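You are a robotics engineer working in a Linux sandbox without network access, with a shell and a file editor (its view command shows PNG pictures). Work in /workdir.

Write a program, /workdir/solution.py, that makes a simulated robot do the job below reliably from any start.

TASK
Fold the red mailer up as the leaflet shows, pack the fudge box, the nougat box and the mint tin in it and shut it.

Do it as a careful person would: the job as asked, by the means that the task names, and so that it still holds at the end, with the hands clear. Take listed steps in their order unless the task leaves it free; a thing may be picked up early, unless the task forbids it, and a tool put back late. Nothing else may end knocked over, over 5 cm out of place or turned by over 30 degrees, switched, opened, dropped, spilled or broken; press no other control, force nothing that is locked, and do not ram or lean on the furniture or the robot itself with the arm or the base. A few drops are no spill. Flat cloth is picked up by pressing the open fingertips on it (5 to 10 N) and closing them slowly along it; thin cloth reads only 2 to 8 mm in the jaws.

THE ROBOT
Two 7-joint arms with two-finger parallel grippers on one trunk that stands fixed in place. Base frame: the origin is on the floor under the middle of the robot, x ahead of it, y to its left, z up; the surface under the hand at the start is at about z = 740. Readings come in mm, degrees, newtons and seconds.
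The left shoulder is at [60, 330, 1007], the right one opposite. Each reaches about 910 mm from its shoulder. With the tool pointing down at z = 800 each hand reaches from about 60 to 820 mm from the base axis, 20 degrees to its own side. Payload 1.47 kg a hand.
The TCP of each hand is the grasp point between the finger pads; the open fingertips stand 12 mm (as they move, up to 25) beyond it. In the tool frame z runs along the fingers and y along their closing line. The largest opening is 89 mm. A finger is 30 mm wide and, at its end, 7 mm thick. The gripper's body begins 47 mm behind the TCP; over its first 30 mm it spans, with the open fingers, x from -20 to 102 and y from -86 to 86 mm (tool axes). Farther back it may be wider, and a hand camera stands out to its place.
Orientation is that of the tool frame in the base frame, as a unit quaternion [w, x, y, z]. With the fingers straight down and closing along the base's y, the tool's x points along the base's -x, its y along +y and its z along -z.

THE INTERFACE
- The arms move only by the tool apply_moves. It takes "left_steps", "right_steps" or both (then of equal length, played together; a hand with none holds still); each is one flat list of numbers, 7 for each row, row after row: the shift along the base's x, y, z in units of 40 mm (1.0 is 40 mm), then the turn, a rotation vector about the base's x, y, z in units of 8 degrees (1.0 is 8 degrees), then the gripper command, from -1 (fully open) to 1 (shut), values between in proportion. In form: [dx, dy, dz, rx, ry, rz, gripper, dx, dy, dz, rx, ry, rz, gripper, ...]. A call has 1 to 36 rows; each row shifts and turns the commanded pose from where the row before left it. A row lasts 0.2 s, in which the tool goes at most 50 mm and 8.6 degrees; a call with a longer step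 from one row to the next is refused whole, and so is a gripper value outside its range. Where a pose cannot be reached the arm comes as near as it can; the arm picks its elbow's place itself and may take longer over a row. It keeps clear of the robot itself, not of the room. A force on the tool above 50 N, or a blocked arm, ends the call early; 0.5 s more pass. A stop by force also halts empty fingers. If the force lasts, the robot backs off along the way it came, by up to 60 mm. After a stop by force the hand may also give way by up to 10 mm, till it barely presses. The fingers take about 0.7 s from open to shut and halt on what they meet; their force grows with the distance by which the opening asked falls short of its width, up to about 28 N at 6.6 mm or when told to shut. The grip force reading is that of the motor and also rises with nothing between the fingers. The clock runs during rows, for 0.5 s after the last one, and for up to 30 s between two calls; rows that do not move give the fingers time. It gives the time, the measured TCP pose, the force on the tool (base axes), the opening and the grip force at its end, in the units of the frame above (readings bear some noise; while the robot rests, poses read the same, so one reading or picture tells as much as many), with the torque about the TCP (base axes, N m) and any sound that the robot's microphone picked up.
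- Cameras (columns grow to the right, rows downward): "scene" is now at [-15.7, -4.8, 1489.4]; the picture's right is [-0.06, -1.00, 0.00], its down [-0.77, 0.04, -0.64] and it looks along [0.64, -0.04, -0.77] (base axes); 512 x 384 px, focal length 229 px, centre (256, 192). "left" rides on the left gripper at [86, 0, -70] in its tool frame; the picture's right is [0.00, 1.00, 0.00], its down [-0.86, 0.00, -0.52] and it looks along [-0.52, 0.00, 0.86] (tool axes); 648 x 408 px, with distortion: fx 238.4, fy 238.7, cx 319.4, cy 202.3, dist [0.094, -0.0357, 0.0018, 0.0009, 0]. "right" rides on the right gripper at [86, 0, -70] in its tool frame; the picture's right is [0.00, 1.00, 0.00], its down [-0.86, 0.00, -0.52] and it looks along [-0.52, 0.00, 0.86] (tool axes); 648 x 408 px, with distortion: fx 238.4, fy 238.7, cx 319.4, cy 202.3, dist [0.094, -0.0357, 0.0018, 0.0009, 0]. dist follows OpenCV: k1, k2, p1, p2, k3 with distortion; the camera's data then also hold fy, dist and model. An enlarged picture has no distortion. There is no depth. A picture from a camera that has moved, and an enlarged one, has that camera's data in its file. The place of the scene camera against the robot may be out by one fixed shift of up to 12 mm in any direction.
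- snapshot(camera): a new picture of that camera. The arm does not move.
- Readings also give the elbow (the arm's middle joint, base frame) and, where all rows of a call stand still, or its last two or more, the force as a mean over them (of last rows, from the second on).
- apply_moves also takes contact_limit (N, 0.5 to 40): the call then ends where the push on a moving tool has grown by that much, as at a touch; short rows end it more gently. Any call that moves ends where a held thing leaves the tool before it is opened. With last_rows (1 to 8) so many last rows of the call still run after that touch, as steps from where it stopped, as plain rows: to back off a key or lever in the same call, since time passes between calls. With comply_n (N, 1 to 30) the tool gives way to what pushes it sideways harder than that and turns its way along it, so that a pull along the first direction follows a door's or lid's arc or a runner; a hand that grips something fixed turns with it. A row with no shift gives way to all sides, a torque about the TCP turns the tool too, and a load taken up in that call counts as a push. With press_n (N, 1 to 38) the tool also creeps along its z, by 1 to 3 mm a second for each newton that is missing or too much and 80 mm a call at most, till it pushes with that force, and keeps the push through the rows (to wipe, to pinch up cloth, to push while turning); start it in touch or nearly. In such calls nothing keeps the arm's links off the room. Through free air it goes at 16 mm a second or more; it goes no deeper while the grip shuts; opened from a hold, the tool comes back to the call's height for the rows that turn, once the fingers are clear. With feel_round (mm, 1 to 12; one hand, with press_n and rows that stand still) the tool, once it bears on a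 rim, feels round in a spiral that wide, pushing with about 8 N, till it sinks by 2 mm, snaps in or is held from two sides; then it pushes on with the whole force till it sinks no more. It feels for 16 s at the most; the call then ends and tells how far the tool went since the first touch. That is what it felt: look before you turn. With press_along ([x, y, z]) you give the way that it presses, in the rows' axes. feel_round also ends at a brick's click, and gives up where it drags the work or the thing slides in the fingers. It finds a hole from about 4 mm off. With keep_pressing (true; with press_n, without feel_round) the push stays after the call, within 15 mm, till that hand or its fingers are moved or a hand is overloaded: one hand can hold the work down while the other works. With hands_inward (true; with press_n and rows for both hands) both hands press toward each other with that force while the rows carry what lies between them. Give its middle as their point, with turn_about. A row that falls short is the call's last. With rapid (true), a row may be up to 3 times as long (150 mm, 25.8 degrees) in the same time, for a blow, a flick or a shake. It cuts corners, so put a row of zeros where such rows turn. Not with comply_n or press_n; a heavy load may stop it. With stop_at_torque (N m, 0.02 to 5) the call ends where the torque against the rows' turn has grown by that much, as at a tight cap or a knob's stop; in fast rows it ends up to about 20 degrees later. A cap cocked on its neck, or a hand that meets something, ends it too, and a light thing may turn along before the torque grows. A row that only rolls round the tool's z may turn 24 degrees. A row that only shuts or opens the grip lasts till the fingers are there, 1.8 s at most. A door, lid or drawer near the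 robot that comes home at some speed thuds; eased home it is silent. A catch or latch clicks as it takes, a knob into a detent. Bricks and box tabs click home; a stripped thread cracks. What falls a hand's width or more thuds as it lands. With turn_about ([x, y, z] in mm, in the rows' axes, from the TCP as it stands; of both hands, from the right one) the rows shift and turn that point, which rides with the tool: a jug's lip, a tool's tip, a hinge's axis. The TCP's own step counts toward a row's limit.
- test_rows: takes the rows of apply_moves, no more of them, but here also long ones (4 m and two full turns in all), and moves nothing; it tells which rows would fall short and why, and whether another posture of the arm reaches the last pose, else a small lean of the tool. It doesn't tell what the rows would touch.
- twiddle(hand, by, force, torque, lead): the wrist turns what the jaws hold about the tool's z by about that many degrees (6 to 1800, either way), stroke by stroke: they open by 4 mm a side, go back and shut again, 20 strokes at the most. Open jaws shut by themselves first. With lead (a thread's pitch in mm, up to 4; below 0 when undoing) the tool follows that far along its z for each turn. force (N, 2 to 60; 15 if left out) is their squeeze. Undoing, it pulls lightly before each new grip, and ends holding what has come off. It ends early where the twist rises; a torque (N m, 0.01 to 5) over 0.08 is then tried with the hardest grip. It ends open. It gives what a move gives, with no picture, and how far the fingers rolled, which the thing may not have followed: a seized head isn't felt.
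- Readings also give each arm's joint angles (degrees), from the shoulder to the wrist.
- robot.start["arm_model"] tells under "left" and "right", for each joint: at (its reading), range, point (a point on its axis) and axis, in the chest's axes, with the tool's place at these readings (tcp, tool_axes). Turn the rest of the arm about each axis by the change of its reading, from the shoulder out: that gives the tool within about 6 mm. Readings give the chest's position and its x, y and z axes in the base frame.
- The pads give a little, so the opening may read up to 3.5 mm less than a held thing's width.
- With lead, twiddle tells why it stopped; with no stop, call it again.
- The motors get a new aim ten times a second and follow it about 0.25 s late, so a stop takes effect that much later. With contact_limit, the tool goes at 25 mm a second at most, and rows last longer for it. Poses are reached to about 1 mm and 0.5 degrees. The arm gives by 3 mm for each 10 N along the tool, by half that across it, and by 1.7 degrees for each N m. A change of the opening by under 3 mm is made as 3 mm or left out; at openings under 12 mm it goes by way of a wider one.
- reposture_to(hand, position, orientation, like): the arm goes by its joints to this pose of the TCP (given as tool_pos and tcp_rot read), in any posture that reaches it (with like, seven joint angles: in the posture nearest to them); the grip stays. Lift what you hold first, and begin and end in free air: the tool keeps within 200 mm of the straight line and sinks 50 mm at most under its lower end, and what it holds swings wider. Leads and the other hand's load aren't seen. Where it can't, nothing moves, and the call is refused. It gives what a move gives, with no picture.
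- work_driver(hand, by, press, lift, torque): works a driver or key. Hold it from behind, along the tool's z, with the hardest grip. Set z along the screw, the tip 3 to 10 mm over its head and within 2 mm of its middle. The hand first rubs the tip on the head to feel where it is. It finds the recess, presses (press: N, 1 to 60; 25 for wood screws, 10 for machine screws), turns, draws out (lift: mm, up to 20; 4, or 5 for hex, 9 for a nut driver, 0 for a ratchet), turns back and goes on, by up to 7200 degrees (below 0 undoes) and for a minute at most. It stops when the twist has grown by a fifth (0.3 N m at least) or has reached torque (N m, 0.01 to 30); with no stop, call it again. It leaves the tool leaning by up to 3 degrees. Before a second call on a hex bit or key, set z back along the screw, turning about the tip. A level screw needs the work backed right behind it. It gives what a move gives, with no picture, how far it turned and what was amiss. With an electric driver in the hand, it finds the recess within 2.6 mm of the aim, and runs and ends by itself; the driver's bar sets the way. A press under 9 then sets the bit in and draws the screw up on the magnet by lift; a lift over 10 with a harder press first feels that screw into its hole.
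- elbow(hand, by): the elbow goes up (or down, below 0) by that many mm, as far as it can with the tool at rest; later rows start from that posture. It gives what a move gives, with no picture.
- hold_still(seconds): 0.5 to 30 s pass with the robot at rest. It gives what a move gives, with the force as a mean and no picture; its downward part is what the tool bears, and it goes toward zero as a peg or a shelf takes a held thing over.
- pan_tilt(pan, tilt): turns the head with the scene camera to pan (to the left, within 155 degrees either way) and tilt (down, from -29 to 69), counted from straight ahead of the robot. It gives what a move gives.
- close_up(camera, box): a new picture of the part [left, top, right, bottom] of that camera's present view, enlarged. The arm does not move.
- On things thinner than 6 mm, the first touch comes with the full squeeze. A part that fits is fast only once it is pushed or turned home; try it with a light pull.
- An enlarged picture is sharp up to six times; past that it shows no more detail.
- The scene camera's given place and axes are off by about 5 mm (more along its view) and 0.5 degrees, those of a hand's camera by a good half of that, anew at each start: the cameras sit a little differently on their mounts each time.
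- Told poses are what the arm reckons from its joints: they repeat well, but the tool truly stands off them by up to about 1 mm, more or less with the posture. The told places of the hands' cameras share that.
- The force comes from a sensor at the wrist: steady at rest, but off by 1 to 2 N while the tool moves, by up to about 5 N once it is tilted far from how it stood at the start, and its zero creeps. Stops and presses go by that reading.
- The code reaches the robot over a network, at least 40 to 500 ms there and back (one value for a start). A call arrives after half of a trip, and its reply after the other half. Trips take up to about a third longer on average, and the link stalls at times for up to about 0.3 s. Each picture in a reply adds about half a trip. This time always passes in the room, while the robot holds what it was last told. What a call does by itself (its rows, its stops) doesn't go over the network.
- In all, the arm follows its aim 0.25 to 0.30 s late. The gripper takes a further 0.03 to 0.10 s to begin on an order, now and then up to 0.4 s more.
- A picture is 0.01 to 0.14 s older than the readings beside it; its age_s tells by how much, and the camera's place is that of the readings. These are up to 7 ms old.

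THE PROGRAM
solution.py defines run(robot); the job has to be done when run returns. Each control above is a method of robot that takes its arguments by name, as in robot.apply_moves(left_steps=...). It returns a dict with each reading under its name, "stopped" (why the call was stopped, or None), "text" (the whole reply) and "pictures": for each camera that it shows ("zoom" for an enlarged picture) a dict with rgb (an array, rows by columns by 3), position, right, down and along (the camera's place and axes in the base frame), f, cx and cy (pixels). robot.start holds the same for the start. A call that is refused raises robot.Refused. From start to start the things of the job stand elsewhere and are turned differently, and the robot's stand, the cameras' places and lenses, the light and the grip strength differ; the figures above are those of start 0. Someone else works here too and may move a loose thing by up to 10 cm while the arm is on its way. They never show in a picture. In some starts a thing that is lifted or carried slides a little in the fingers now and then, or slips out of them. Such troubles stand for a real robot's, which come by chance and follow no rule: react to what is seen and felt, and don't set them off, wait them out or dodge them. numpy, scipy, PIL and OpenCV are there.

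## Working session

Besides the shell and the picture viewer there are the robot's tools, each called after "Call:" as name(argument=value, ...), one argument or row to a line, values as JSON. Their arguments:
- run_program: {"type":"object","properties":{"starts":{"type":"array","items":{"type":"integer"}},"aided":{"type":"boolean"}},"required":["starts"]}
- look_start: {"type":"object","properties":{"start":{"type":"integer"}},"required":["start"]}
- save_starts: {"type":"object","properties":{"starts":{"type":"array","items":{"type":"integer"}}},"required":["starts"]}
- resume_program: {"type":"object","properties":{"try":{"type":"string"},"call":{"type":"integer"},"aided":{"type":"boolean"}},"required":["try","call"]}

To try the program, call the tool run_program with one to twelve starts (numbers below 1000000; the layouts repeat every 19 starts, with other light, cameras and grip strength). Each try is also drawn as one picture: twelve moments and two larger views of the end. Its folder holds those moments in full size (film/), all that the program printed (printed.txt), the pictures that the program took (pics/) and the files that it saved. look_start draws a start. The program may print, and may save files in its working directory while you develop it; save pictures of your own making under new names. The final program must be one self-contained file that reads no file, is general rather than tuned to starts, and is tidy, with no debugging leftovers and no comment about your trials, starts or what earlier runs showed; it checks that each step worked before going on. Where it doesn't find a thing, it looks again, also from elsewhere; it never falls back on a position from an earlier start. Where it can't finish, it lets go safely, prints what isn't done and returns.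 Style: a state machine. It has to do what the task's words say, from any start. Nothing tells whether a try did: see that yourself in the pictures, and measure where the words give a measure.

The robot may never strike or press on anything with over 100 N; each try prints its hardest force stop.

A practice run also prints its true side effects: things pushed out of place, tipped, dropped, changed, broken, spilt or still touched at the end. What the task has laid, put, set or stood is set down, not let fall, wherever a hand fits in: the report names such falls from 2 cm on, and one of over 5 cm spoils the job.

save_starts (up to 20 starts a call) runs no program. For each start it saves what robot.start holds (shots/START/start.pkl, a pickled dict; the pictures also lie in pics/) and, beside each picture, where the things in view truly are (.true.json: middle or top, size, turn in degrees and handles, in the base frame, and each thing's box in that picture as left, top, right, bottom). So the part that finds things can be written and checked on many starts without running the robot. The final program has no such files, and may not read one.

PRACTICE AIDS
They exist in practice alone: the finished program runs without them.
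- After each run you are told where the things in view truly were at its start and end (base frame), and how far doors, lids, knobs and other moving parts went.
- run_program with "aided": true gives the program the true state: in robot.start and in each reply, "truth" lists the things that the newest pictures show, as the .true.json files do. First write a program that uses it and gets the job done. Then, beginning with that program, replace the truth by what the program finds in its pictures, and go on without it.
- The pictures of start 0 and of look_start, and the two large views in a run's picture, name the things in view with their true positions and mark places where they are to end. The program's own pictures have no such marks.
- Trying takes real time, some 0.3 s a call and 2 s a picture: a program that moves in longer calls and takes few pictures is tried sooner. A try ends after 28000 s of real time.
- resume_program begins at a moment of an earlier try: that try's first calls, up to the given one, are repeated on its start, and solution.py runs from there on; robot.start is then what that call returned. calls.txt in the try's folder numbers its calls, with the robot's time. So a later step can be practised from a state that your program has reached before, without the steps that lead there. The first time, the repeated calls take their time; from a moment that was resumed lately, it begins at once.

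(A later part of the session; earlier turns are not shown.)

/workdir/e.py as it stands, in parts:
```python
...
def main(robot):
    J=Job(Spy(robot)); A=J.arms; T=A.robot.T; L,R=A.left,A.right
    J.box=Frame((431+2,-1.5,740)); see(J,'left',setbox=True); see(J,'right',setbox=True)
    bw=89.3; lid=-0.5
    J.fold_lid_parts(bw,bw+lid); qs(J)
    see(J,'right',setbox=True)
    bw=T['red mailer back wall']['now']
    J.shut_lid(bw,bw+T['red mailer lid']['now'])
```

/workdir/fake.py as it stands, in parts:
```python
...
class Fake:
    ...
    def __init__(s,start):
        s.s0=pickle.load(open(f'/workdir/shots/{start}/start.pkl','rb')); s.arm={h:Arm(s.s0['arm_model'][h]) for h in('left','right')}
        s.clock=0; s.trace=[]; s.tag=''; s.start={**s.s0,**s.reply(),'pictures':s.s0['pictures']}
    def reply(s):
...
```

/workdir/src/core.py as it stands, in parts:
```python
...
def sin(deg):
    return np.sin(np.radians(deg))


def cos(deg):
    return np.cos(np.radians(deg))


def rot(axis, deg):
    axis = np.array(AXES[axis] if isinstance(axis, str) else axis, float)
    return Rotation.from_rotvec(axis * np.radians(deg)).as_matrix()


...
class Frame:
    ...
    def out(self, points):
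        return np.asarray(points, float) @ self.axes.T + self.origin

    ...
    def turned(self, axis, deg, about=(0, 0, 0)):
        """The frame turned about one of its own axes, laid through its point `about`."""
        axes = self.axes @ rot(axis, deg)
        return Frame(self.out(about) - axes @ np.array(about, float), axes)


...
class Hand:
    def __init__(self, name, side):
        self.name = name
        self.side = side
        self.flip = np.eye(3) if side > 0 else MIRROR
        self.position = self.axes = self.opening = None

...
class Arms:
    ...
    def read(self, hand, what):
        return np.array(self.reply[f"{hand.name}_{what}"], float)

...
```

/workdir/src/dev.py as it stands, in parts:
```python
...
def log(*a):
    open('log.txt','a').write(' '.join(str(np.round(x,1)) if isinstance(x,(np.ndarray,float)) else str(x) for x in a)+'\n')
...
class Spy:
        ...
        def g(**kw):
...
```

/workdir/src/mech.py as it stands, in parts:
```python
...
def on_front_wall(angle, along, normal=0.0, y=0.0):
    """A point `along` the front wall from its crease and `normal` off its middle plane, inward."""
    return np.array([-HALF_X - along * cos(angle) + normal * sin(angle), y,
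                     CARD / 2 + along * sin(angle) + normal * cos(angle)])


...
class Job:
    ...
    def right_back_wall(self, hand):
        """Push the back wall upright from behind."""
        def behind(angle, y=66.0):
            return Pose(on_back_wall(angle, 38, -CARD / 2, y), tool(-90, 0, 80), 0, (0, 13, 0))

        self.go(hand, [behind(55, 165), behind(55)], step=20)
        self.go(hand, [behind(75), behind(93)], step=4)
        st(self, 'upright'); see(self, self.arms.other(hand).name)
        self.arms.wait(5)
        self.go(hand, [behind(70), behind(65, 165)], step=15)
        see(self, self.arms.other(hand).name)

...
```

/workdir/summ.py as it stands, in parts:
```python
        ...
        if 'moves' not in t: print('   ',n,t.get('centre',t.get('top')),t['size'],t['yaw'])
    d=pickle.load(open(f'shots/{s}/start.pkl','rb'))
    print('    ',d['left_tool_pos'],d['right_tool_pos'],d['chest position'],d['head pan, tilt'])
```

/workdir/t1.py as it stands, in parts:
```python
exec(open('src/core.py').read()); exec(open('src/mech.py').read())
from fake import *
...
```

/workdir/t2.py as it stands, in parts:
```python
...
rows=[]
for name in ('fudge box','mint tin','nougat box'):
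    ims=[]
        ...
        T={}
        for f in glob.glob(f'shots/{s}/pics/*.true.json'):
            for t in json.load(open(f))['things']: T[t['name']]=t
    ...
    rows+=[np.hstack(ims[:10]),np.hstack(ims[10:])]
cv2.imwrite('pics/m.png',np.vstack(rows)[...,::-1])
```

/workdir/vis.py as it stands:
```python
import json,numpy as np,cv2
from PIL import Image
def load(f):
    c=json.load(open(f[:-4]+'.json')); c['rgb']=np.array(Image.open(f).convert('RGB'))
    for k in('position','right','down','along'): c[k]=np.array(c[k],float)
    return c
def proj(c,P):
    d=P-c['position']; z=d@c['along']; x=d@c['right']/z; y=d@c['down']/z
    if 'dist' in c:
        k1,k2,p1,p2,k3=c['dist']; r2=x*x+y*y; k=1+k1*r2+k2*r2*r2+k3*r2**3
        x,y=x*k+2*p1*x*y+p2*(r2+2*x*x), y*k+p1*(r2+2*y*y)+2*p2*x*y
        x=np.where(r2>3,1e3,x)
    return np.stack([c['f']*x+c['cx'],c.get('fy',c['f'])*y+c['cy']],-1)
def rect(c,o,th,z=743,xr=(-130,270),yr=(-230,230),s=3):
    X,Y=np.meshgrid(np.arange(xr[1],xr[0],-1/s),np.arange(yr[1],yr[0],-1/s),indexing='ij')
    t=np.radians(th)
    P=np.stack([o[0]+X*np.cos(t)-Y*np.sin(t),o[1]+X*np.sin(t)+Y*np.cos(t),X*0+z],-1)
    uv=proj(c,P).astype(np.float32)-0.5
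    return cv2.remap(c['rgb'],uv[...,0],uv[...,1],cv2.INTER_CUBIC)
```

```bash
cd /workdir
cat > src/vision.py <<'EOF'

# ---------------------------------------------------------------- shapes

CARD = 2.5
HALF_X, HALF_Y, WALL, LID = 46.5, 88.0, 58.0, 89.5


def band(near, far, half):
    return [(-half, near), (half, near), (half, far), (-half, far)]


def across(half_outline):
    """An outline from its left half."""
    return half_outline + [(x, -y) for x, y in reversed(half_outline)]


def arc(x, y, radius, start, end):
    return [(x + radius * cos(a), y + radius * sin(a)) for a in np.linspace(start, end, 6)]


def blank_panels():
    """name: (parent, a point of its crease, the way it lies from there, outline), in the flat blank's frame:
    origin under the floor's middle, X toward the lid, Y to the left."""
    ear = [(49.5, 85), (102, 85), (102, 102), (87, 127), (49.5, 127)]
    panels = {
        "floor": (None, (0, 0), (1, 0), band(-HALF_Y, HALF_Y, HALF_X)),
        "front wall": ("floor", (-HALF_X, 0), (-1, 0),
                       across([(-HALF_X, 85.3), (-104.5, 85.3)] + arc(-104.5, 0, 10, 90, 15))),
        "back wall": ("floor", (HALF_X, 0), (1, 0), across([(HALF_X, 85.3), (104.5, 85.3)])),
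        "lid": ("back wall", (104.5, 0), (1, 0), across([(104.5, 77.5), (194, 77.5)])),
        "flap": ("lid", (194, 0), (1, 0), across([(194, 72.5)] + arc(230, 55.5, 17, 90, 0))),
    }
    for side, sign in (("left", 1), ("right", -1)):
        for name, parent, crease, outline in (
                ("front ear", "front wall", 85, [(-x, y) for x, y in ear]),
                ("back ear", "back wall", 85, ear),
                ("outer wall", "floor", HALF_Y, band(HALF_Y, 146.5, 48)),
                ("wall top", side + " outer wall", 146.5, band(146.5, 153, 44)),
                ("inner wall", side + " wall top", 153, [(-44, 153), (44, 153), (41, 209.5), (-41, 209.5)]),
                ("wing", "lid", 77, [(188, 77), (172, 126)] + arc(156, 77, 50, 102, 180))):
            panels[f"{side} {name}"] = (parent, (0, sign * crease), (0, sign), [(x, sign * y) for x, y in outline])
    return panels


PANELS = blank_panels()


def placed(state):
    return Frame((state["x"], state["y"], state["z"]), rot("z", state["yaw"]))


def anticlockwise(outline):
    outline = np.array(outline, float)
    return outline if cv2.contourArea(outline.astype(np.float32), True) > 0 else outline[::-1]


def mailer_faces(state):
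    """Both faces of each panel, with the creases at the state's angles, in the base frame."""
    frames, faces = {None: placed(state)}, []
    for name, (parent, crease, (x, y), outline) in PANELS.items():
        frames[name] = frames[parent].turned((y, -x, 0), state.get(name, 0.0), (*crease, CARD / 2))
        flat = np.pad(anticlockwise(outline), ((0, 0), (0, 1)))
        faces += [frames[name].out(flat + (0, 0, CARD)), frames[name].out(flat[::-1])]
    return faces


def block_faces(size, frame):
    """The faces of a block that stands on the frame's origin."""
    foot = np.pad(np.array(band(-size[1] / 2, size[1] / 2, size[0] / 2)), ((0, 0), (0, 1)))
    top = foot + (0, 0, size[2])
    sides = [np.array([foot[k - 1], foot[k], top[k], top[k - 1]]) for k in range(4)]
    return [frame.out(face) for face in [top, foot[::-1]] + sides]


# ---------------------------------------------------------------- seeing

RED = (0, 1, 2.3)  # a tint: the first colour channel exceeds the second by that factor
MOUNT = ("shift right", "shift down", "shift along", "turn right", "turn down", "turn along")


class View:
    def __init__(self, camera, picture):
        self.camera = camera
        self.rgb = np.asarray(picture["rgb"], np.float32) + 3
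        self.position = np.array(picture["position"], float)
        self.axes = np.array([picture["right"], picture["down"], picture["along"]], float).T
        self.focal = np.array([picture["f"], picture.get("fy", picture["f"])], float)
        self.centre = np.array([picture["cx"], picture["cy"]], float) - 0.5
        self.distortion = picture.get("dist", np.zeros(5))

    def project(self, points, state):
        """Pixels of base-frame points, with the camera set on its mount as the state has it."""
        mount = np.array([state.get((self.camera, name), 0.0) for name in MOUNT])
        axes = self.axes @ Rotation.from_rotvec(np.radians(mount[3:])).as_matrix()
        local = (points - self.position - self.axes @ mount[:3]) @ axes
        depth = np.maximum(local[..., 2], 1.0)
        x, y = local[..., 0] / depth, local[..., 1] / depth
        k1, k2, p1, p2, k3 = self.distortion
        r2 = np.minimum(x * x + y * y, 2.8)
        radial = 1 + r2 * (k1 + r2 * (k2 + r2 * k3))
        bent = [x * radial + 2 * p1 * x * y + p2 * (r2 + 2 * x * x), y * radial + 2 * p2 * x * y + p1 * (r2 + 2 * y * y)]
        return np.clip(np.stack(bent, -1) * self.focal + self.centre, -5000, 5000)

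    def ratio(self, tint):
        """The logarithm of the tint's channel ratio over its factor: positive where the picture has that tint."""
        smooth = cv2.GaussianBlur(self.rgb, (0, 0), 0.7)
        return np.log(smooth[..., tint[0]] / smooth[..., tint[1]] / tint[2])


def sample(image, pixels):
    """The image at a table of pixels; NaN outside it."""
    pixels = pixels.astype(np.float32)
    return cv2.remap(image.astype(np.float32), pixels[..., 0], pixels[..., 1], cv2.INTER_LINEAR,
                     borderMode=cv2.BORDER_CONSTANT, borderValue=np.nan)


def rim_weights(faces, spacing=5.0):
    """Points round the faces as a mix of their corners, and each point's face."""
    total, rows, owners, first = sum(map(len, faces)), [], [], 0
    for index, face in enumerate(faces):
        for k in range(len(face)):
            count = max(1, round(np.linalg.norm(face[k] - face[k - 1]) / spacing))
            part = (np.arange(count) + 0.5) / count
            mix = np.zeros((count, total))
            mix[:, first + (k - 1) % len(face)], mix[:, first + k] = 1 - part, part
            rows.append(mix)
            owners += [index] * count
        first += len(face)
    return np.vstack(rows), np.array(owners)


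def outline(view, state, faces, mix, owners):
    """Which rim points lie on the shape's outline in this view: their indices, pixels and outward normals."""
    corners = np.vstack(faces)
    pixels = view.project(mix @ corners, state)
    starts = np.cumsum([0] + [len(face) for face in faces])
    edges = np.vstack([np.roll(face, -1, 0) - face for face in faces])
    leaving = np.argmax((mix > 0) & (mix[:, np.concatenate(
        [np.roll(np.arange(a, b), -1) for a, b in zip(starts, starts[1:])])] > 0), 1)
    tangent = view.project(mix @ corners + 0.01 * edges[leaving], state) - pixels
    normals = tangent[:, ::-1] * (-1, 1) / (np.linalg.norm(tangent, axis=1, keepdims=True) + 1e-9)
    covered, facing = np.zeros(view.rgb.shape[:2], np.uint8), np.zeros(len(mix), bool)
    for index, face in enumerate(faces):
        rim = pixels[owners == index]
        cv2.fillPoly(covered, [np.round(rim * 8).astype(np.int32)], 1, shift=3)
        facing[owners == index] = cv2.contourArea(rim.astype(np.float32), True) < 0
    beyond = sample(covered, pixels[:, None] + normals[:, None] * np.array([[2.0], [3.5]]))
    chosen = np.flatnonzero(facing & (beyond.max(1) < 0.3))
    return chosen, pixels[chosen], normals[chosen]


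def edge_offsets(view, tint, pixels, normals, reach):
    """How far along each normal the tint ends; NaN where it doesn't within reach."""
    steps = np.arange(-reach - 2.5, reach + 2.6, 0.5)
    line = pixels[:, None] + normals[:, None] * steps[:, None]
    ratio = sample(view.ratio(tint), line)
    level = sample(cv2.GaussianBlur(view.rgb[..., tint[0]] - tint[2] * view.rgb[..., tint[1]], (0, 0), 0.7), line)
    drop = np.nan_to_num(level[:, 4:-6] - level[:, 6:-4])
    where = steps[5:-5]
    ends = (ratio[:, 1:-9] > 0) & (ratio[:, 9:-1] < 0)
    best = np.argmax(np.where(ends, drop / (1 + (where / reach) ** 2), -1), 1)
    rows = np.arange(len(pixels))
    before, peak, after = (drop[rows, np.clip(best + k, 0, len(where) - 1)] for k in (-1, 0, 1))
    fine = np.clip(0.25 * (after - before) / np.maximum(2 * peak - before - after, 1e-6), -0.5, 0.5)
    return np.where(ends[rows, best] & (peak > 0), where[best] + fine, np.nan)


def fit(views, shape, tint, guess, spread, reaches=(14, 10, 7, 5, 3, 3)):
    """Fit shape(state) to the outline of the tinted area. Only the entries in `spread` change.

    Returns the state and the share of its outline that the pictures confirm.
    """
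    names, widths = list(spread), np.array(list(spread.values()), float)
    mix, owners = rim_weights(shape(guess))

    def state_at(values):
        return {**guess, **{name: guess.get(name, 0.0) + change for name, change in zip(names, values * widths)}}

    values, share = np.zeros(len(names)), 0.0
    for reach in reaches:
        state = state_at(values)
        faces, matches, total = shape(state), [], 0
        for view in views:
            chosen, pixels, normals = outline(view, state, faces, mix, owners)
            if len(chosen):
                offsets = edge_offsets(view, tint, pixels, normals, reach)
                found = np.isfinite(offsets)
                total += len(chosen)
                matches.append((view, mix[chosen[found]], normals[found],
                                (pixels * normals).sum(1)[found] + offsets[found]))
        if sum(len(match[1]) for match in matches) < 12:
            return guess, 0.0

        def misses(at):
            trial = state_at(at)
            corners = np.vstack(shape(trial))
            return np.concatenate([(view.project(rows @ corners, trial) * normals).sum(1) - target
                                   for view, rows, normals, target in matches])

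        miss = misses(values)
        slopes = np.array([misses(values + 0.01 * unit) - miss for unit in np.eye(len(names))]).T / 0.01
        step = np.zeros(len(names))
        for _ in range(6):
            weights = 0.5 / (1 + ((miss + slopes @ step) / (0.3 * reach)) ** 2) ** 2
            step = -np.linalg.solve(slopes.T @ (slopes * weights[:, None]) + np.eye(len(names)),
                                    slopes.T @ (weights * miss) + values)
        values = values + step
        share = np.sum(np.abs(miss + slopes @ step) < 1.5) / total
    return state_at(values), share


def scan(views, fields, state, groups, reach, step, yaws):
    """Slide groups of points (in the state's frame) over the fields, round the state's place.

    Returns the state where the first group's mean most exceeds that of every other group, and by how much.
    """
    shifts = np.stack(np.meshgrid(*(np.arange(-r, r + 1, step) for r in reach), [0.0]), -1).reshape(-1, 1, 3)
    best = (-np.inf, state)
    for yaw in yaws:
        frame, means = placed({**state, "yaw": yaw}), []
        for points in groups:
            seen = np.array([sample(field, view.project(frame.out(points) + shifts, state))
                             for view, field in zip(views, fields)])
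            means.append((np.nansum(seen, 0) / np.maximum(np.isfinite(seen).sum(0), 1)).mean(1))
        scores = means[0] - np.max(means[1:], 0) if len(groups) > 1 else means[0]
        k = int(np.argmax(scores))
        if scores[k] > best[0]:
            best = (scores[k], {**state, "x": state["x"] + shifts[k, 0, 0], "y": state["y"] + shifts[k, 0, 1], "yaw": yaw})
    return best[1], best[0]


def search_mailer(views, state, reach, turn):
    """Where the mailer, folded as in the state, lies wholly on red."""
    faces = mailer_faces({**state, "x": 0, "y": 0, "z": 0, "yaw": 0})[::2]
    points = np.vstack([0.8 * face[::1 + len(face) // 6] + 0.2 * face.mean(0) for face in faces])
    fields = [cv2.GaussianBlur((view.ratio(RED) > 0).astype(np.float32), (0, 0), 2) for view in views]
    state, _ = scan(views, fields, state, [points], reach, 16, state["yaw"] + np.arange(-turn, turn + 1, 10))
    return scan(views, fields, state, [points], (20, 20), 4, state["yaw"] + np.arange(-10, 11, 2))
EOF
cat > t3.py <<'EOF'
import pickle,json,glob,time,sys
exec(open('src/core.py').read()); exec(open('src/vision.py').read())
np.set_printoptions(suppress=True,linewidth=200,precision=1)
def truth(s):
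    T={}
    for f in glob.glob(f'shots/{s}/pics/*.true.json'):
        for t in json.load(open(f))['things']: T[t['name']]=t
    return T
def draw(view,state,faces,tint,k=2,reach=3):
    im=cv2.resize(np.clip(view.rgb,0,255).astype(np.uint8),None,fx=k,fy=k,interpolation=cv2.INTER_CUBIC)
    mix,ow=rim_weights(faces); ch,px,n=outline(view,state,faces,mix,ow)
    if len(ch):
        off=edge_offsets(view,tint,px,n,reach)
        for p,o in zip(px,off): cv2.circle(im,tuple(np.round((p+.5)*k-.5).astype(int)),1,(0,255,0) if abs(o)<1.5 else (0,128,255) if np.isfinite(o) else (255,255,0),-1)
    return im
if __name__=='__main__':
  ims=[]
  for s in range(19):
    S=pickle.load(open(f'shots/{s}/start.pkl','rb')); V=[View(c,p) for c,p in S['pictures'].items()]; m=truth(s)['red mailer']
    t=time.time(); g,sc=search_mailer(V,dict(x=550,y=0,z=740,yaw=0),(300,350),90); t1=time.time()
    H=[v for v in V if v.camera!='scene']
    sp={'x':15,'y':15,'yaw':5,**{(c,n):(3 if n[0]=='s' else .4) for c in('left','right') for n in MOUNT}}
    f,sh=fit(H,mailer_faces,RED,g,sp)
    e=lambda g:np.array([g['x']-m['centre'][0],g['y']-m['centre'][1],g['yaw']-m['yaw']-90])
    print(s,e(g),round(sc,2),e(f),round(sh,2),round(t1-t,1),round(time.time()-t1,1),np.array([f[c,n] for c in('left','right') for n in MOUNT]))
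    if s in(2,7,16,4): ims.append(draw(H[0],f,mailer_faces(f),RED)[:,:1100])
  cv2.imwrite('pics/m.png',cv2.resize(np.vstack([np.hstack(ims[:2]),np.hstack(ims[2:])]),None,fx=.85,fy=.85)[...,::-1])
EOF
python3 t3.py
```

```text
0 [  67.   65. -101.] 0.67 [  58.3   56.4 -104.9] 0.08 0.9 0.2 [-0.  -3.7  0.5  0.5  0.1  0.1  0.4  3.7  0.1 -0.5  0.   0.2]
1 [ 63. -20.  86.] 0.78 [ 64.  -22.4  84.6] 0.09 1.1 0.3 [ 0.6 -1.4 -1.2  0.1  0.   0.  -0.5  1.4  1.  -0.1 -0.1  0.1]
2 [ 49. -42.  88.] 0.71 [ 48.1 -41.8  83.3] 0.08 1.1 0.2 [-0.2 -1.4  0.8  0.3  0.   0.1  0.2  1.1 -0.3 -0.1  0.   0.1]
3 [  49.   52. -100.] 0.74 [ 40.   54.8 -96.1] 0.16 0.9 0.2 [-0.   1.5 -1.3 -0.2 -0.1 -0.1 -0.1  0.3 -1.  -0.2  0.2  0.1]
4 [ 67. -11.  85.] 0.76 [ 61.5 -13.6  83.8] 0.08 0.7 0.3 [-0.  -0.5  0.8  0.1  0.1  0.   0.1  0.3 -0.1 -0.   0.   0. ]
5 [ 67.  -7. -86.] 0.71 [ 43.4 -13.  -77.1] 0.15 0.9 0.2 [-0.2  0.7 -0.6 -0.2 -0.1 -0.   0.4  1.  -0.4 -0.2  0.1  0.1]
6 [ 49. -38.  92.] 0.8 [ 24.  -46.7  92.2] 0.2 1.1 0.3 [ 1.   0.7 -1.1 -0.1  0.   0.1 -0.6  1.4 -0.5 -0.3  0.  -0. ]
7 [ 61.  17. -85.] 0.74 [ 59.4  23.6 -85.5] 0.07 0.8 0.3 [-1.2 -0.1 -0.2  0.  -0.1 -0.   0.9  0.2  0.2  0.   0.1 -0. ]
8 [ 63.   5. -82.] 0.79 [ 64.4   7.6 -83.2] 0.09 0.8 0.2 [-0.6  0.2  0.8  0.  -0.  -0.1  0.5 -0.4 -0.5 -0.   0.   0. ]
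9 [ 54.  23. -81.] 0.77 [ 48.4  31.6 -82.5] 0.09 0.8 0.2 [ 0.3 -1.8  0.1  0.3  0.1  0.  -0.6  2.4 -0.7 -0.5  0.   0.3]
10 [ 53.  28. -84.] 0.78 [ 53.8  37.2 -85.4] 0.08 0.8 0.2 [-1.1 -0.6  0.7  0.1 -0.1  0.   0.8  0.4 -0.5 -0.1  0.2  0. ]
11 [ 53.  28. -85.] 0.76 [ 52.3  34.1 -83.5] 0.09 0.7 0.2 [-0.3  0.1  0.8 -0.   0.   0.1  0.1 -0.7  0.2  0.1  0.  -0.1]
12 [ 31. -25.   7.] 0.68 [ 3.4 -0.2 -0.2] 0.8 0.9 0.2 [-0.9  1.3 -3.5  0.   0.1  0.  -0.1  1.6  0.8 -0.1 -0.3  0.1]
13 [ 51. -41.  88.] 0.77 [ 48.3 -47.   84. ] 0.09 0.7 0.3 [ 0.1  0.6 -0.4 -0.1 -0.1  0.   0.2  0.6 -1.4 -0.1  0.2 -0. ]
14 [ 50.  42. -85.] 0.74 [ 48.5  47.1 -85. ] 0.09 0.8 0.2 [ 0.7 -0.3 -0.3  0.1  0.1 -0.  -0.9  0.1  0.8 -0.  -0.2  0. ]
15 [ 51.  37. -83.] 0.76 [ 46.6  49.3 -85. ] 0.09 0.9 0.3 [-0.9  0.8 -0.1 -0.1 -0.1  0.1  0.4 -0.1 -0.8 -0.1  0.2 -0.1]
16 [ 63.  -3. -83.] 0.8 [ 64.5   2.6 -83.6] 0.09 1.0 0.3 [ 0.3 -0.1  1.   0.   0.1 -0.  -0.5 -0.9  0.6  0.2 -0.2 -0. ]
17 [ 44. -48.  91.] 0.77 [ 31.7 -57.   92. ] 0.15 1.0 0.3 [ 0.8  1.   1.1 -0.2  0.2 -0.  -0.5 -0.6 -0.7  0.1 -0.  -0.1]
18 [ 56.  36. -86.] 0.78 [ 51.3  38.3 -85.4] 0.09 0.8 0.3 [-0.3 -1.2 -0.7  0.2 -0.1 -0.   0.2  1.6  0.5 -0.2 -0.1  0.2]
```

View /workdir/pics/m.png

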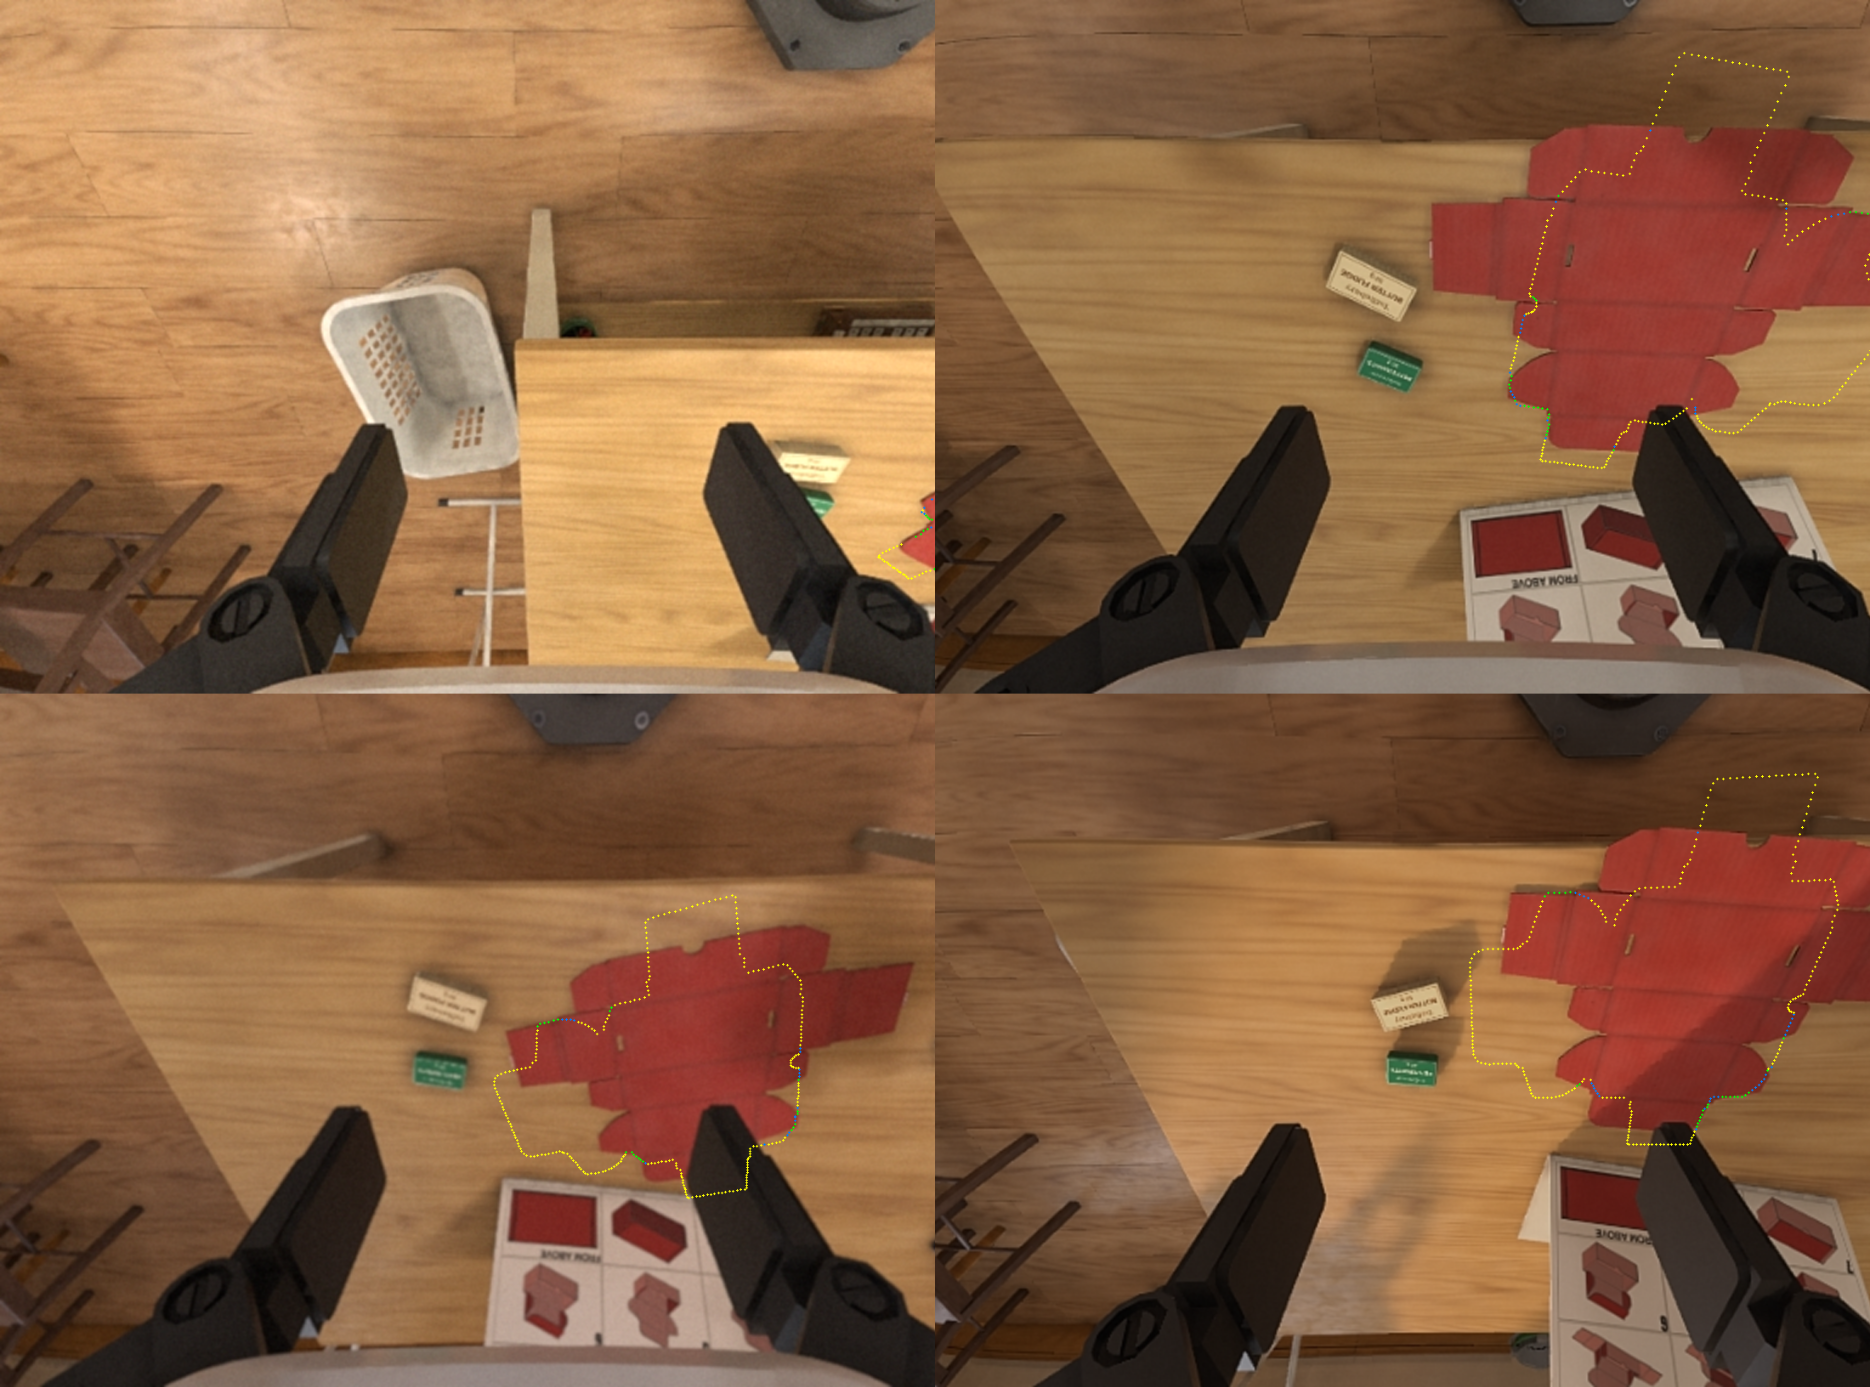

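```bash
cd /workdir && cat > t4.py <<'EOF'
from t3 import *
for s in (1,4,7):
    S=pickle.load(open(f'shots/{s}/start.pkl','rb')); V=[View(c,p) for c,p in S['pictures'].items()]; m=truth(s)['red mailer']
    g=dict(x=m['centre'][0],y=m['centre'][1],z=740,yaw=m['yaw']+90)
    faces=mailer_faces({**g,'x':0,'y':0,'z':0,'yaw':0})[::2]
    points=np.vstack([0.8 * face[::1 + len(face) // 6] + 0.2 * face.mean(0) for face in faces])
    for v in V:
        r=sample(v.ratio(RED),v.project(placed(g).out(points),g)[None]); print(s,v.camera,len(points),np.isfinite(r).mean(),np.nanmean(r>0),np.round(np.nanpercentile(np.exp(r)*2.3,[10,30,50,90]),2) if np.isfinite(r).any() else '')
    print(search_mailer(V,g,(16,16),10), g)
EOF
python3 t4.py
```

```text
1 scene 75 1.0 0.7333333333333333 [1.4 2.3 2.4 2.6]
1 right 75 0.4266666666666667 0.29333333333333333 [1.4 2.3 2.4 2.6]
1 left 75 0.96 0.7066666666666667 [1.9 2.3 2.4 2.6]
({'x': np.float64(411.0), 'y': np.float64(82.0), 'z': 740, 'yaw': np.float64(-4.0)}, np.float64(0.7128792258161897)) {'x': 399.0, 'y': 102.0, 'z': 740, 'yaw': -10.0}
4 scene 75 1.0 0.5866666666666667 [1.6 1.9 2.5 2.6]
4 right 75 1.0 0.72 [1.8 2.3 2.4 2.5]
4 left 75 1.0 0.8266666666666667 [2.1 2.5 2.5 2.7]
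({'x': np.float64(483.0), 'y': np.float64(-7.0), 'z': 740, 'yaw': np.float64(-9.0)}, np.float64(0.7094093023551008)) {'x': 467.0, 'y': -27.0, 'z': 740, 'yaw': -3.0}
7 scene 75 1.0 0.6266666666666667 [1.6 1.8 2.7 2.9]
7 right 75 1.0 0.5733333333333334 [1.5 1.9 2.5 2.7]
7 left 75 0.8133333333333334 0.7733333333333333 [2.5 2.6 2.6 2.8]
({'x': np.float64(533.0), 'y': np.float64(61.0), 'z': 740, 'yaw': np.float64(11.0)}, np.float64(0.7134088966581555)) {'x': 529.0, 'y': 65.0, 'z': 740, 'yaw': 11.0}
```

```bash
cd /workdir && cat > t4.py <<'EOF'
from t3 import *
import vis
P={k:[] for k in('mailer','other','fudge box','mint tin','nougat box','table')}
rng=np.random.default_rng(0)
for s in range(19):
    S=pickle.load(open(f'shots/{s}/start.pkl','rb')); V=[View(c,p) for c,p in S['pictures'].items() if c!='scene']; T=truth(s); m=T['red mailer']
    g=dict(x=m['centre'][0],y=m['centre'][1],z=740,yaw=m['yaw']+90)
    def take(k,pts):
        for v in V:
            c=sample(cv2.GaussianBlur(v.rgb,(0,0),.7),v.project(pts,{})[None])[0]; P[k].append(c[np.isfinite(c).all(1)])
    take('mailer',placed(g).out(np.c_[rng.uniform(-90,180,300),rng.uniform(-70,70,300),np.full(300,2.5)]))
    take('other',placed(g).out(np.c_[rng.uniform(-350,-170,300),rng.uniform(-300,300,300),np.full(300,2.5)]))
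    take('table',placed(g).out(np.c_[rng.uniform(80,200,100),rng.choice([-1,1],100)*rng.uniform(150,200,100),np.full(100,2.5)]))
    for n in('fudge box','mint tin','nougat box'):
        if n in T: t=T[n]; take(n,Frame(t['centre'],rot('z',t['yaw'])).out(np.c_[rng.uniform(-25,25,100),rng.uniform(-13,13,100),np.full(100,9.5)]))
im=np.full((800,1000,3),255,np.uint8)
def put(c,col):
    for r,g,b in c: cv2.circle(im,(int(600+np.log(r/g)*300),int(400-np.log(b/g)*300)),1,col,-1)
for k,col in zip(P,((255,0,0),(120,120,120),(255,0,255),(0,160,0),(0,0,255),(230,170,0))): put(np.vstack(P[k]),col)
for f in sorted(glob.glob('runs/03[24]_start4/pics/*t.png'))[::3]:
    a=cv2.GaussianBlur(vis.load(f)['rgb'].astype(np.float32)+3,(0,0),.7)[::12,::12].reshape(-1,3); put(a[a[:,0]>1.9*a[:,1]][::3],(0,0,0))
for x in np.arange(-1.5,1.3,.5):
    cv2.line(im,(int(600+x*300),0),(int(600+x*300),800),(200,200,200)); cv2.line(im,(0,int(400-x*300)),(1000,int(400-x*300)),(200,200,200))
cv2.imwrite('pics/m.png',im[...,::-1])
EOF
python3 t4.py
```

```text
(no output)
```

View /workdir/pics/m.png

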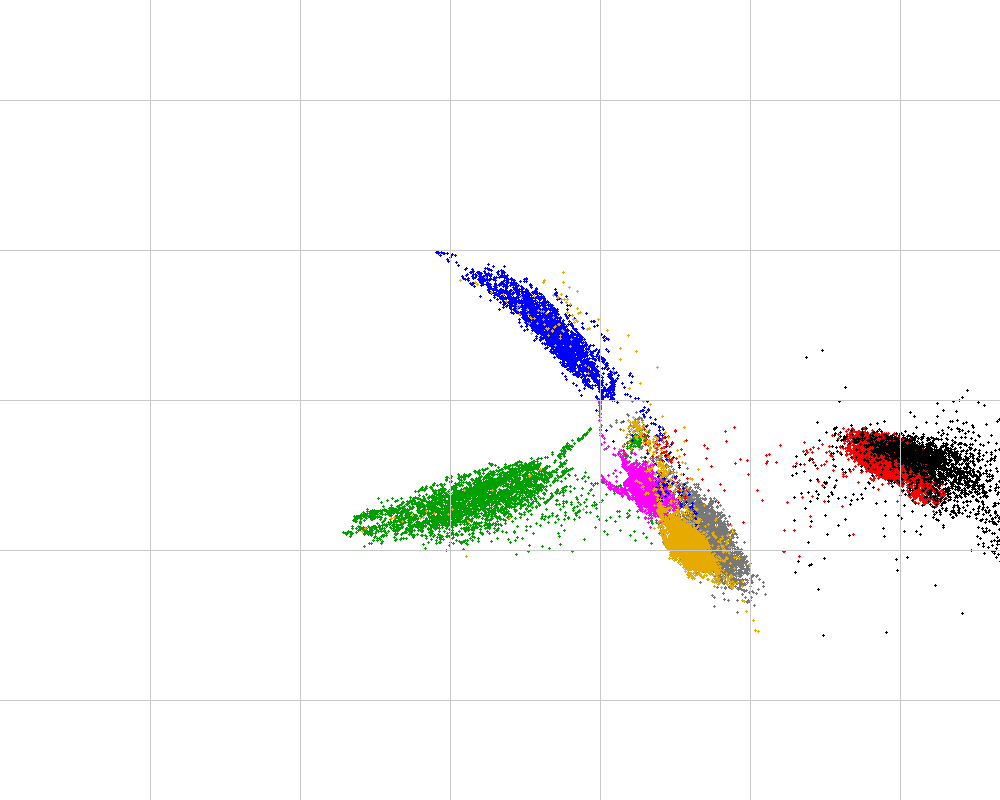

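```bash
cd /workdir && python3 - <<'EOF'
s=open('src/vision.py').read()
s=s.replace('''RED = (0, 1, 2.3)  # a tint: the first colour channel exceeds the second by that factor
''','''# A tint weighs red, green and blue so that the sum is positive on that colour alone.
RED, GREEN, BLUE = (1.0, -2.45, 0.8), (-0.7, 1.0, -0.42), (-0.3, -0.6, 1.0)
''')
s=s.replace('''self.rgb = np.asarray(picture["rgb"], np.float32) + 3''','''self.rgb = cv2.GaussianBlur(np.asarray(picture["rgb"], np.float32) + 3, (0, 0), 0.7)''')
a=s.index('    def ratio(self'); b=s.index('def sample(')
s=s[:a]+'''    def level(self, tint):
        return self.rgb @ np.array(tint, np.float32)


'''+s[b:]
s=s.replace('''    ratio = sample(view.ratio(tint), line)
    level = sample(cv2.GaussianBlur(view.rgb[..., tint[0]] - tint[2] * view.rgb[..., tint[1]], (0, 0), 0.7), line)
''','''    level = sample(view.level(tint), line)
''').replace("(ratio[:, 1:-9] > 0) & (ratio[:, 9:-1] < 0)","(level[:, 1:-9] > 0) & (level[:, 9:-1] < 0)").replace("view.ratio(RED)","view.level(RED)")
s=s.replace("borderValue=np.nan)","borderValue=(np.nan,) * 3)")
open('src/vision.py','w').write(s)
EOF
python3 t3.py
```

```text
0 [ 59.  17. -81.] 0.77 [ 57.7  22.5 -82.7] 0.08 0.9 0.3 [ 0.1  0.1  1.2  0.1  0.1 -0.  -0.3 -0.3 -0.7 -0.   0.   0.1]
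1 [ 63. -20.  84.] 0.81 [ 61.  -20.5  84.4] 0.08 1.0 0.3 [ 0.2 -0.3  0.2  0.   0.  -0.  -0.2  0.4 -0.2 -0.  -0.   0.1]
2 [ 45. -50.  90.] 0.75 [ 26.  -52.8  94.4] 0.18 1.0 0.3 [ 0.9  0.  -1.9 -0.1  0.1  0.  -0.8  2.5 -0.9 -0.6  0.   0.5]
3 [  49.   52. -100.] 0.77 [ 36.6  52.8 -95.2] 0.16 1.1 0.2 [ 0.7  1.8 -2.2 -0.4 -0.2 -0.  -0.8 -0.1  0.3 -0.3 -0.  -0. ]
4 [59. -7. 83.] 0.8 [ 61.2 -14.7  83.7] 0.08 0.9 0.3 [ 1.  -0.7  0.6  0.1  0.2  0.1 -0.7  0.1  0.3 -0.  -0.1  0. ]
5 [63. -7. 84.] 0.74 [ 64.8 -13.5  84.6] 0.09 1.0 0.2 [-1.6 -0.7 -0.1  0.1 -0.2  0.1  1.8  1.2 -0.9 -0.2  0.3  0. ]
6 [ 49. -42.  92.] 0.82 [ 23.6 -46.6  92.1] 0.2 0.8 0.2 [ 0.8  0.9 -1.2 -0.1  0.   0.1 -0.6  1.3 -0.5 -0.3  0.  -0. ]
7 [ 61.  17. -85.] 0.77 [ 59.8  23.  -85.5] 0.08 0.9 0.2 [-0.9  0.2 -0.2 -0.  -0.1 -0.   0.7  0.2 -0.3 -0.   0.1 -0. ]
8 [ 63.   9. -84.] 0.81 [ 64.4  10.4 -83.2] 0.09 0.9 0.2 [-0.9  0.5  0.7 -0.  -0.1 -0.   0.8 -0.5 -0.9 -0.   0.2 -0. ]
9 [ 46.  43. -99.] 0.8 [ 35.6  46.8 -94.3] 0.18 0.8 0.3 [ 0.6  0.7 -1.1 -0.3  0.1 -0.  -0.8  1.  -0.8 -0.3  0.1  0.2]
10 [ 53.  28. -84.] 0.81 [ 51.3  29.2 -83.6] 0.1 0.8 0.2 [-1.6 -0.4  0.7  0.1 -0.2  0.1  1.5  0.2 -0.2  0.1  0.2 -0.1]
11 [ 53.  28. -83.] 0.81 [ 52.7  33.5 -83.5] 0.08 1.0 0.2 [-0.6  0.3  0.9 -0.1  0.   0.   0.3 -0.9  0.1  0.1  0.  -0.1]
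12 [ 3.  3. -1.] 0.76 [ 1.9 -0.2 -0.3] 0.87 0.9 0.2 [-0.8  0.4 -4.6  0.1  0.1  0.1  0.9  1.6  1.6 -0.  -0.3  0.2]
13 [ 47. -49.  92.] 0.8 [ 17.1 -47.8  91.9] 0.18 0.9 0.3 [ 0.6  1.9  0.4 -0.3  0.2 -0.1 -0.7  0.7 -2.4 -0.2  0.2  0.1]
14 [ 54.  42. -83.] 0.81 [ 51.5  42.5 -83.4] 0.09 1.1 0.3 [ 0.6 -1.1 -0.   0.2  0.1  0.1 -0.6  0.6  1.2 -0.1 -0.3 -0. ]
15 [ 47.  37. -83.] 0.79 [ 44.6  48.5 -85.4] 0.08 0.8 0.2 [-1.1  1.2 -0.4 -0.2 -0.2  0.   0.7 -0.4 -0.6  0.   0.2 -0.1]
16 [ 63.  -3. -83.] 0.82 [ 67.2   6.1 -84.4] 0.09 1.0 0.2 [ 0.4  0.5  0.3 -0.1  0.1 -0.  -0.8 -1.1  0.3  0.1 -0.2 -0.1]
17 [ 44. -48.  91.] 0.81 [ 26.5 -53.1  91.3] 0.14 1.0 0.3 [ 0.3  3.   0.9 -0.5  0.1 -0.2 -0.1 -2.  -1.2  0.2  0.1  0. ]
18 [ 56.  32. -84.] 0.81 [ 53.2  34.2 -84. ] 0.09 1.2 0.3 [-0.8 -1.7 -0.6  0.2 -0.1  0.1  0.7  1.6  0.9 -0.2 -0.1  0. ]
```

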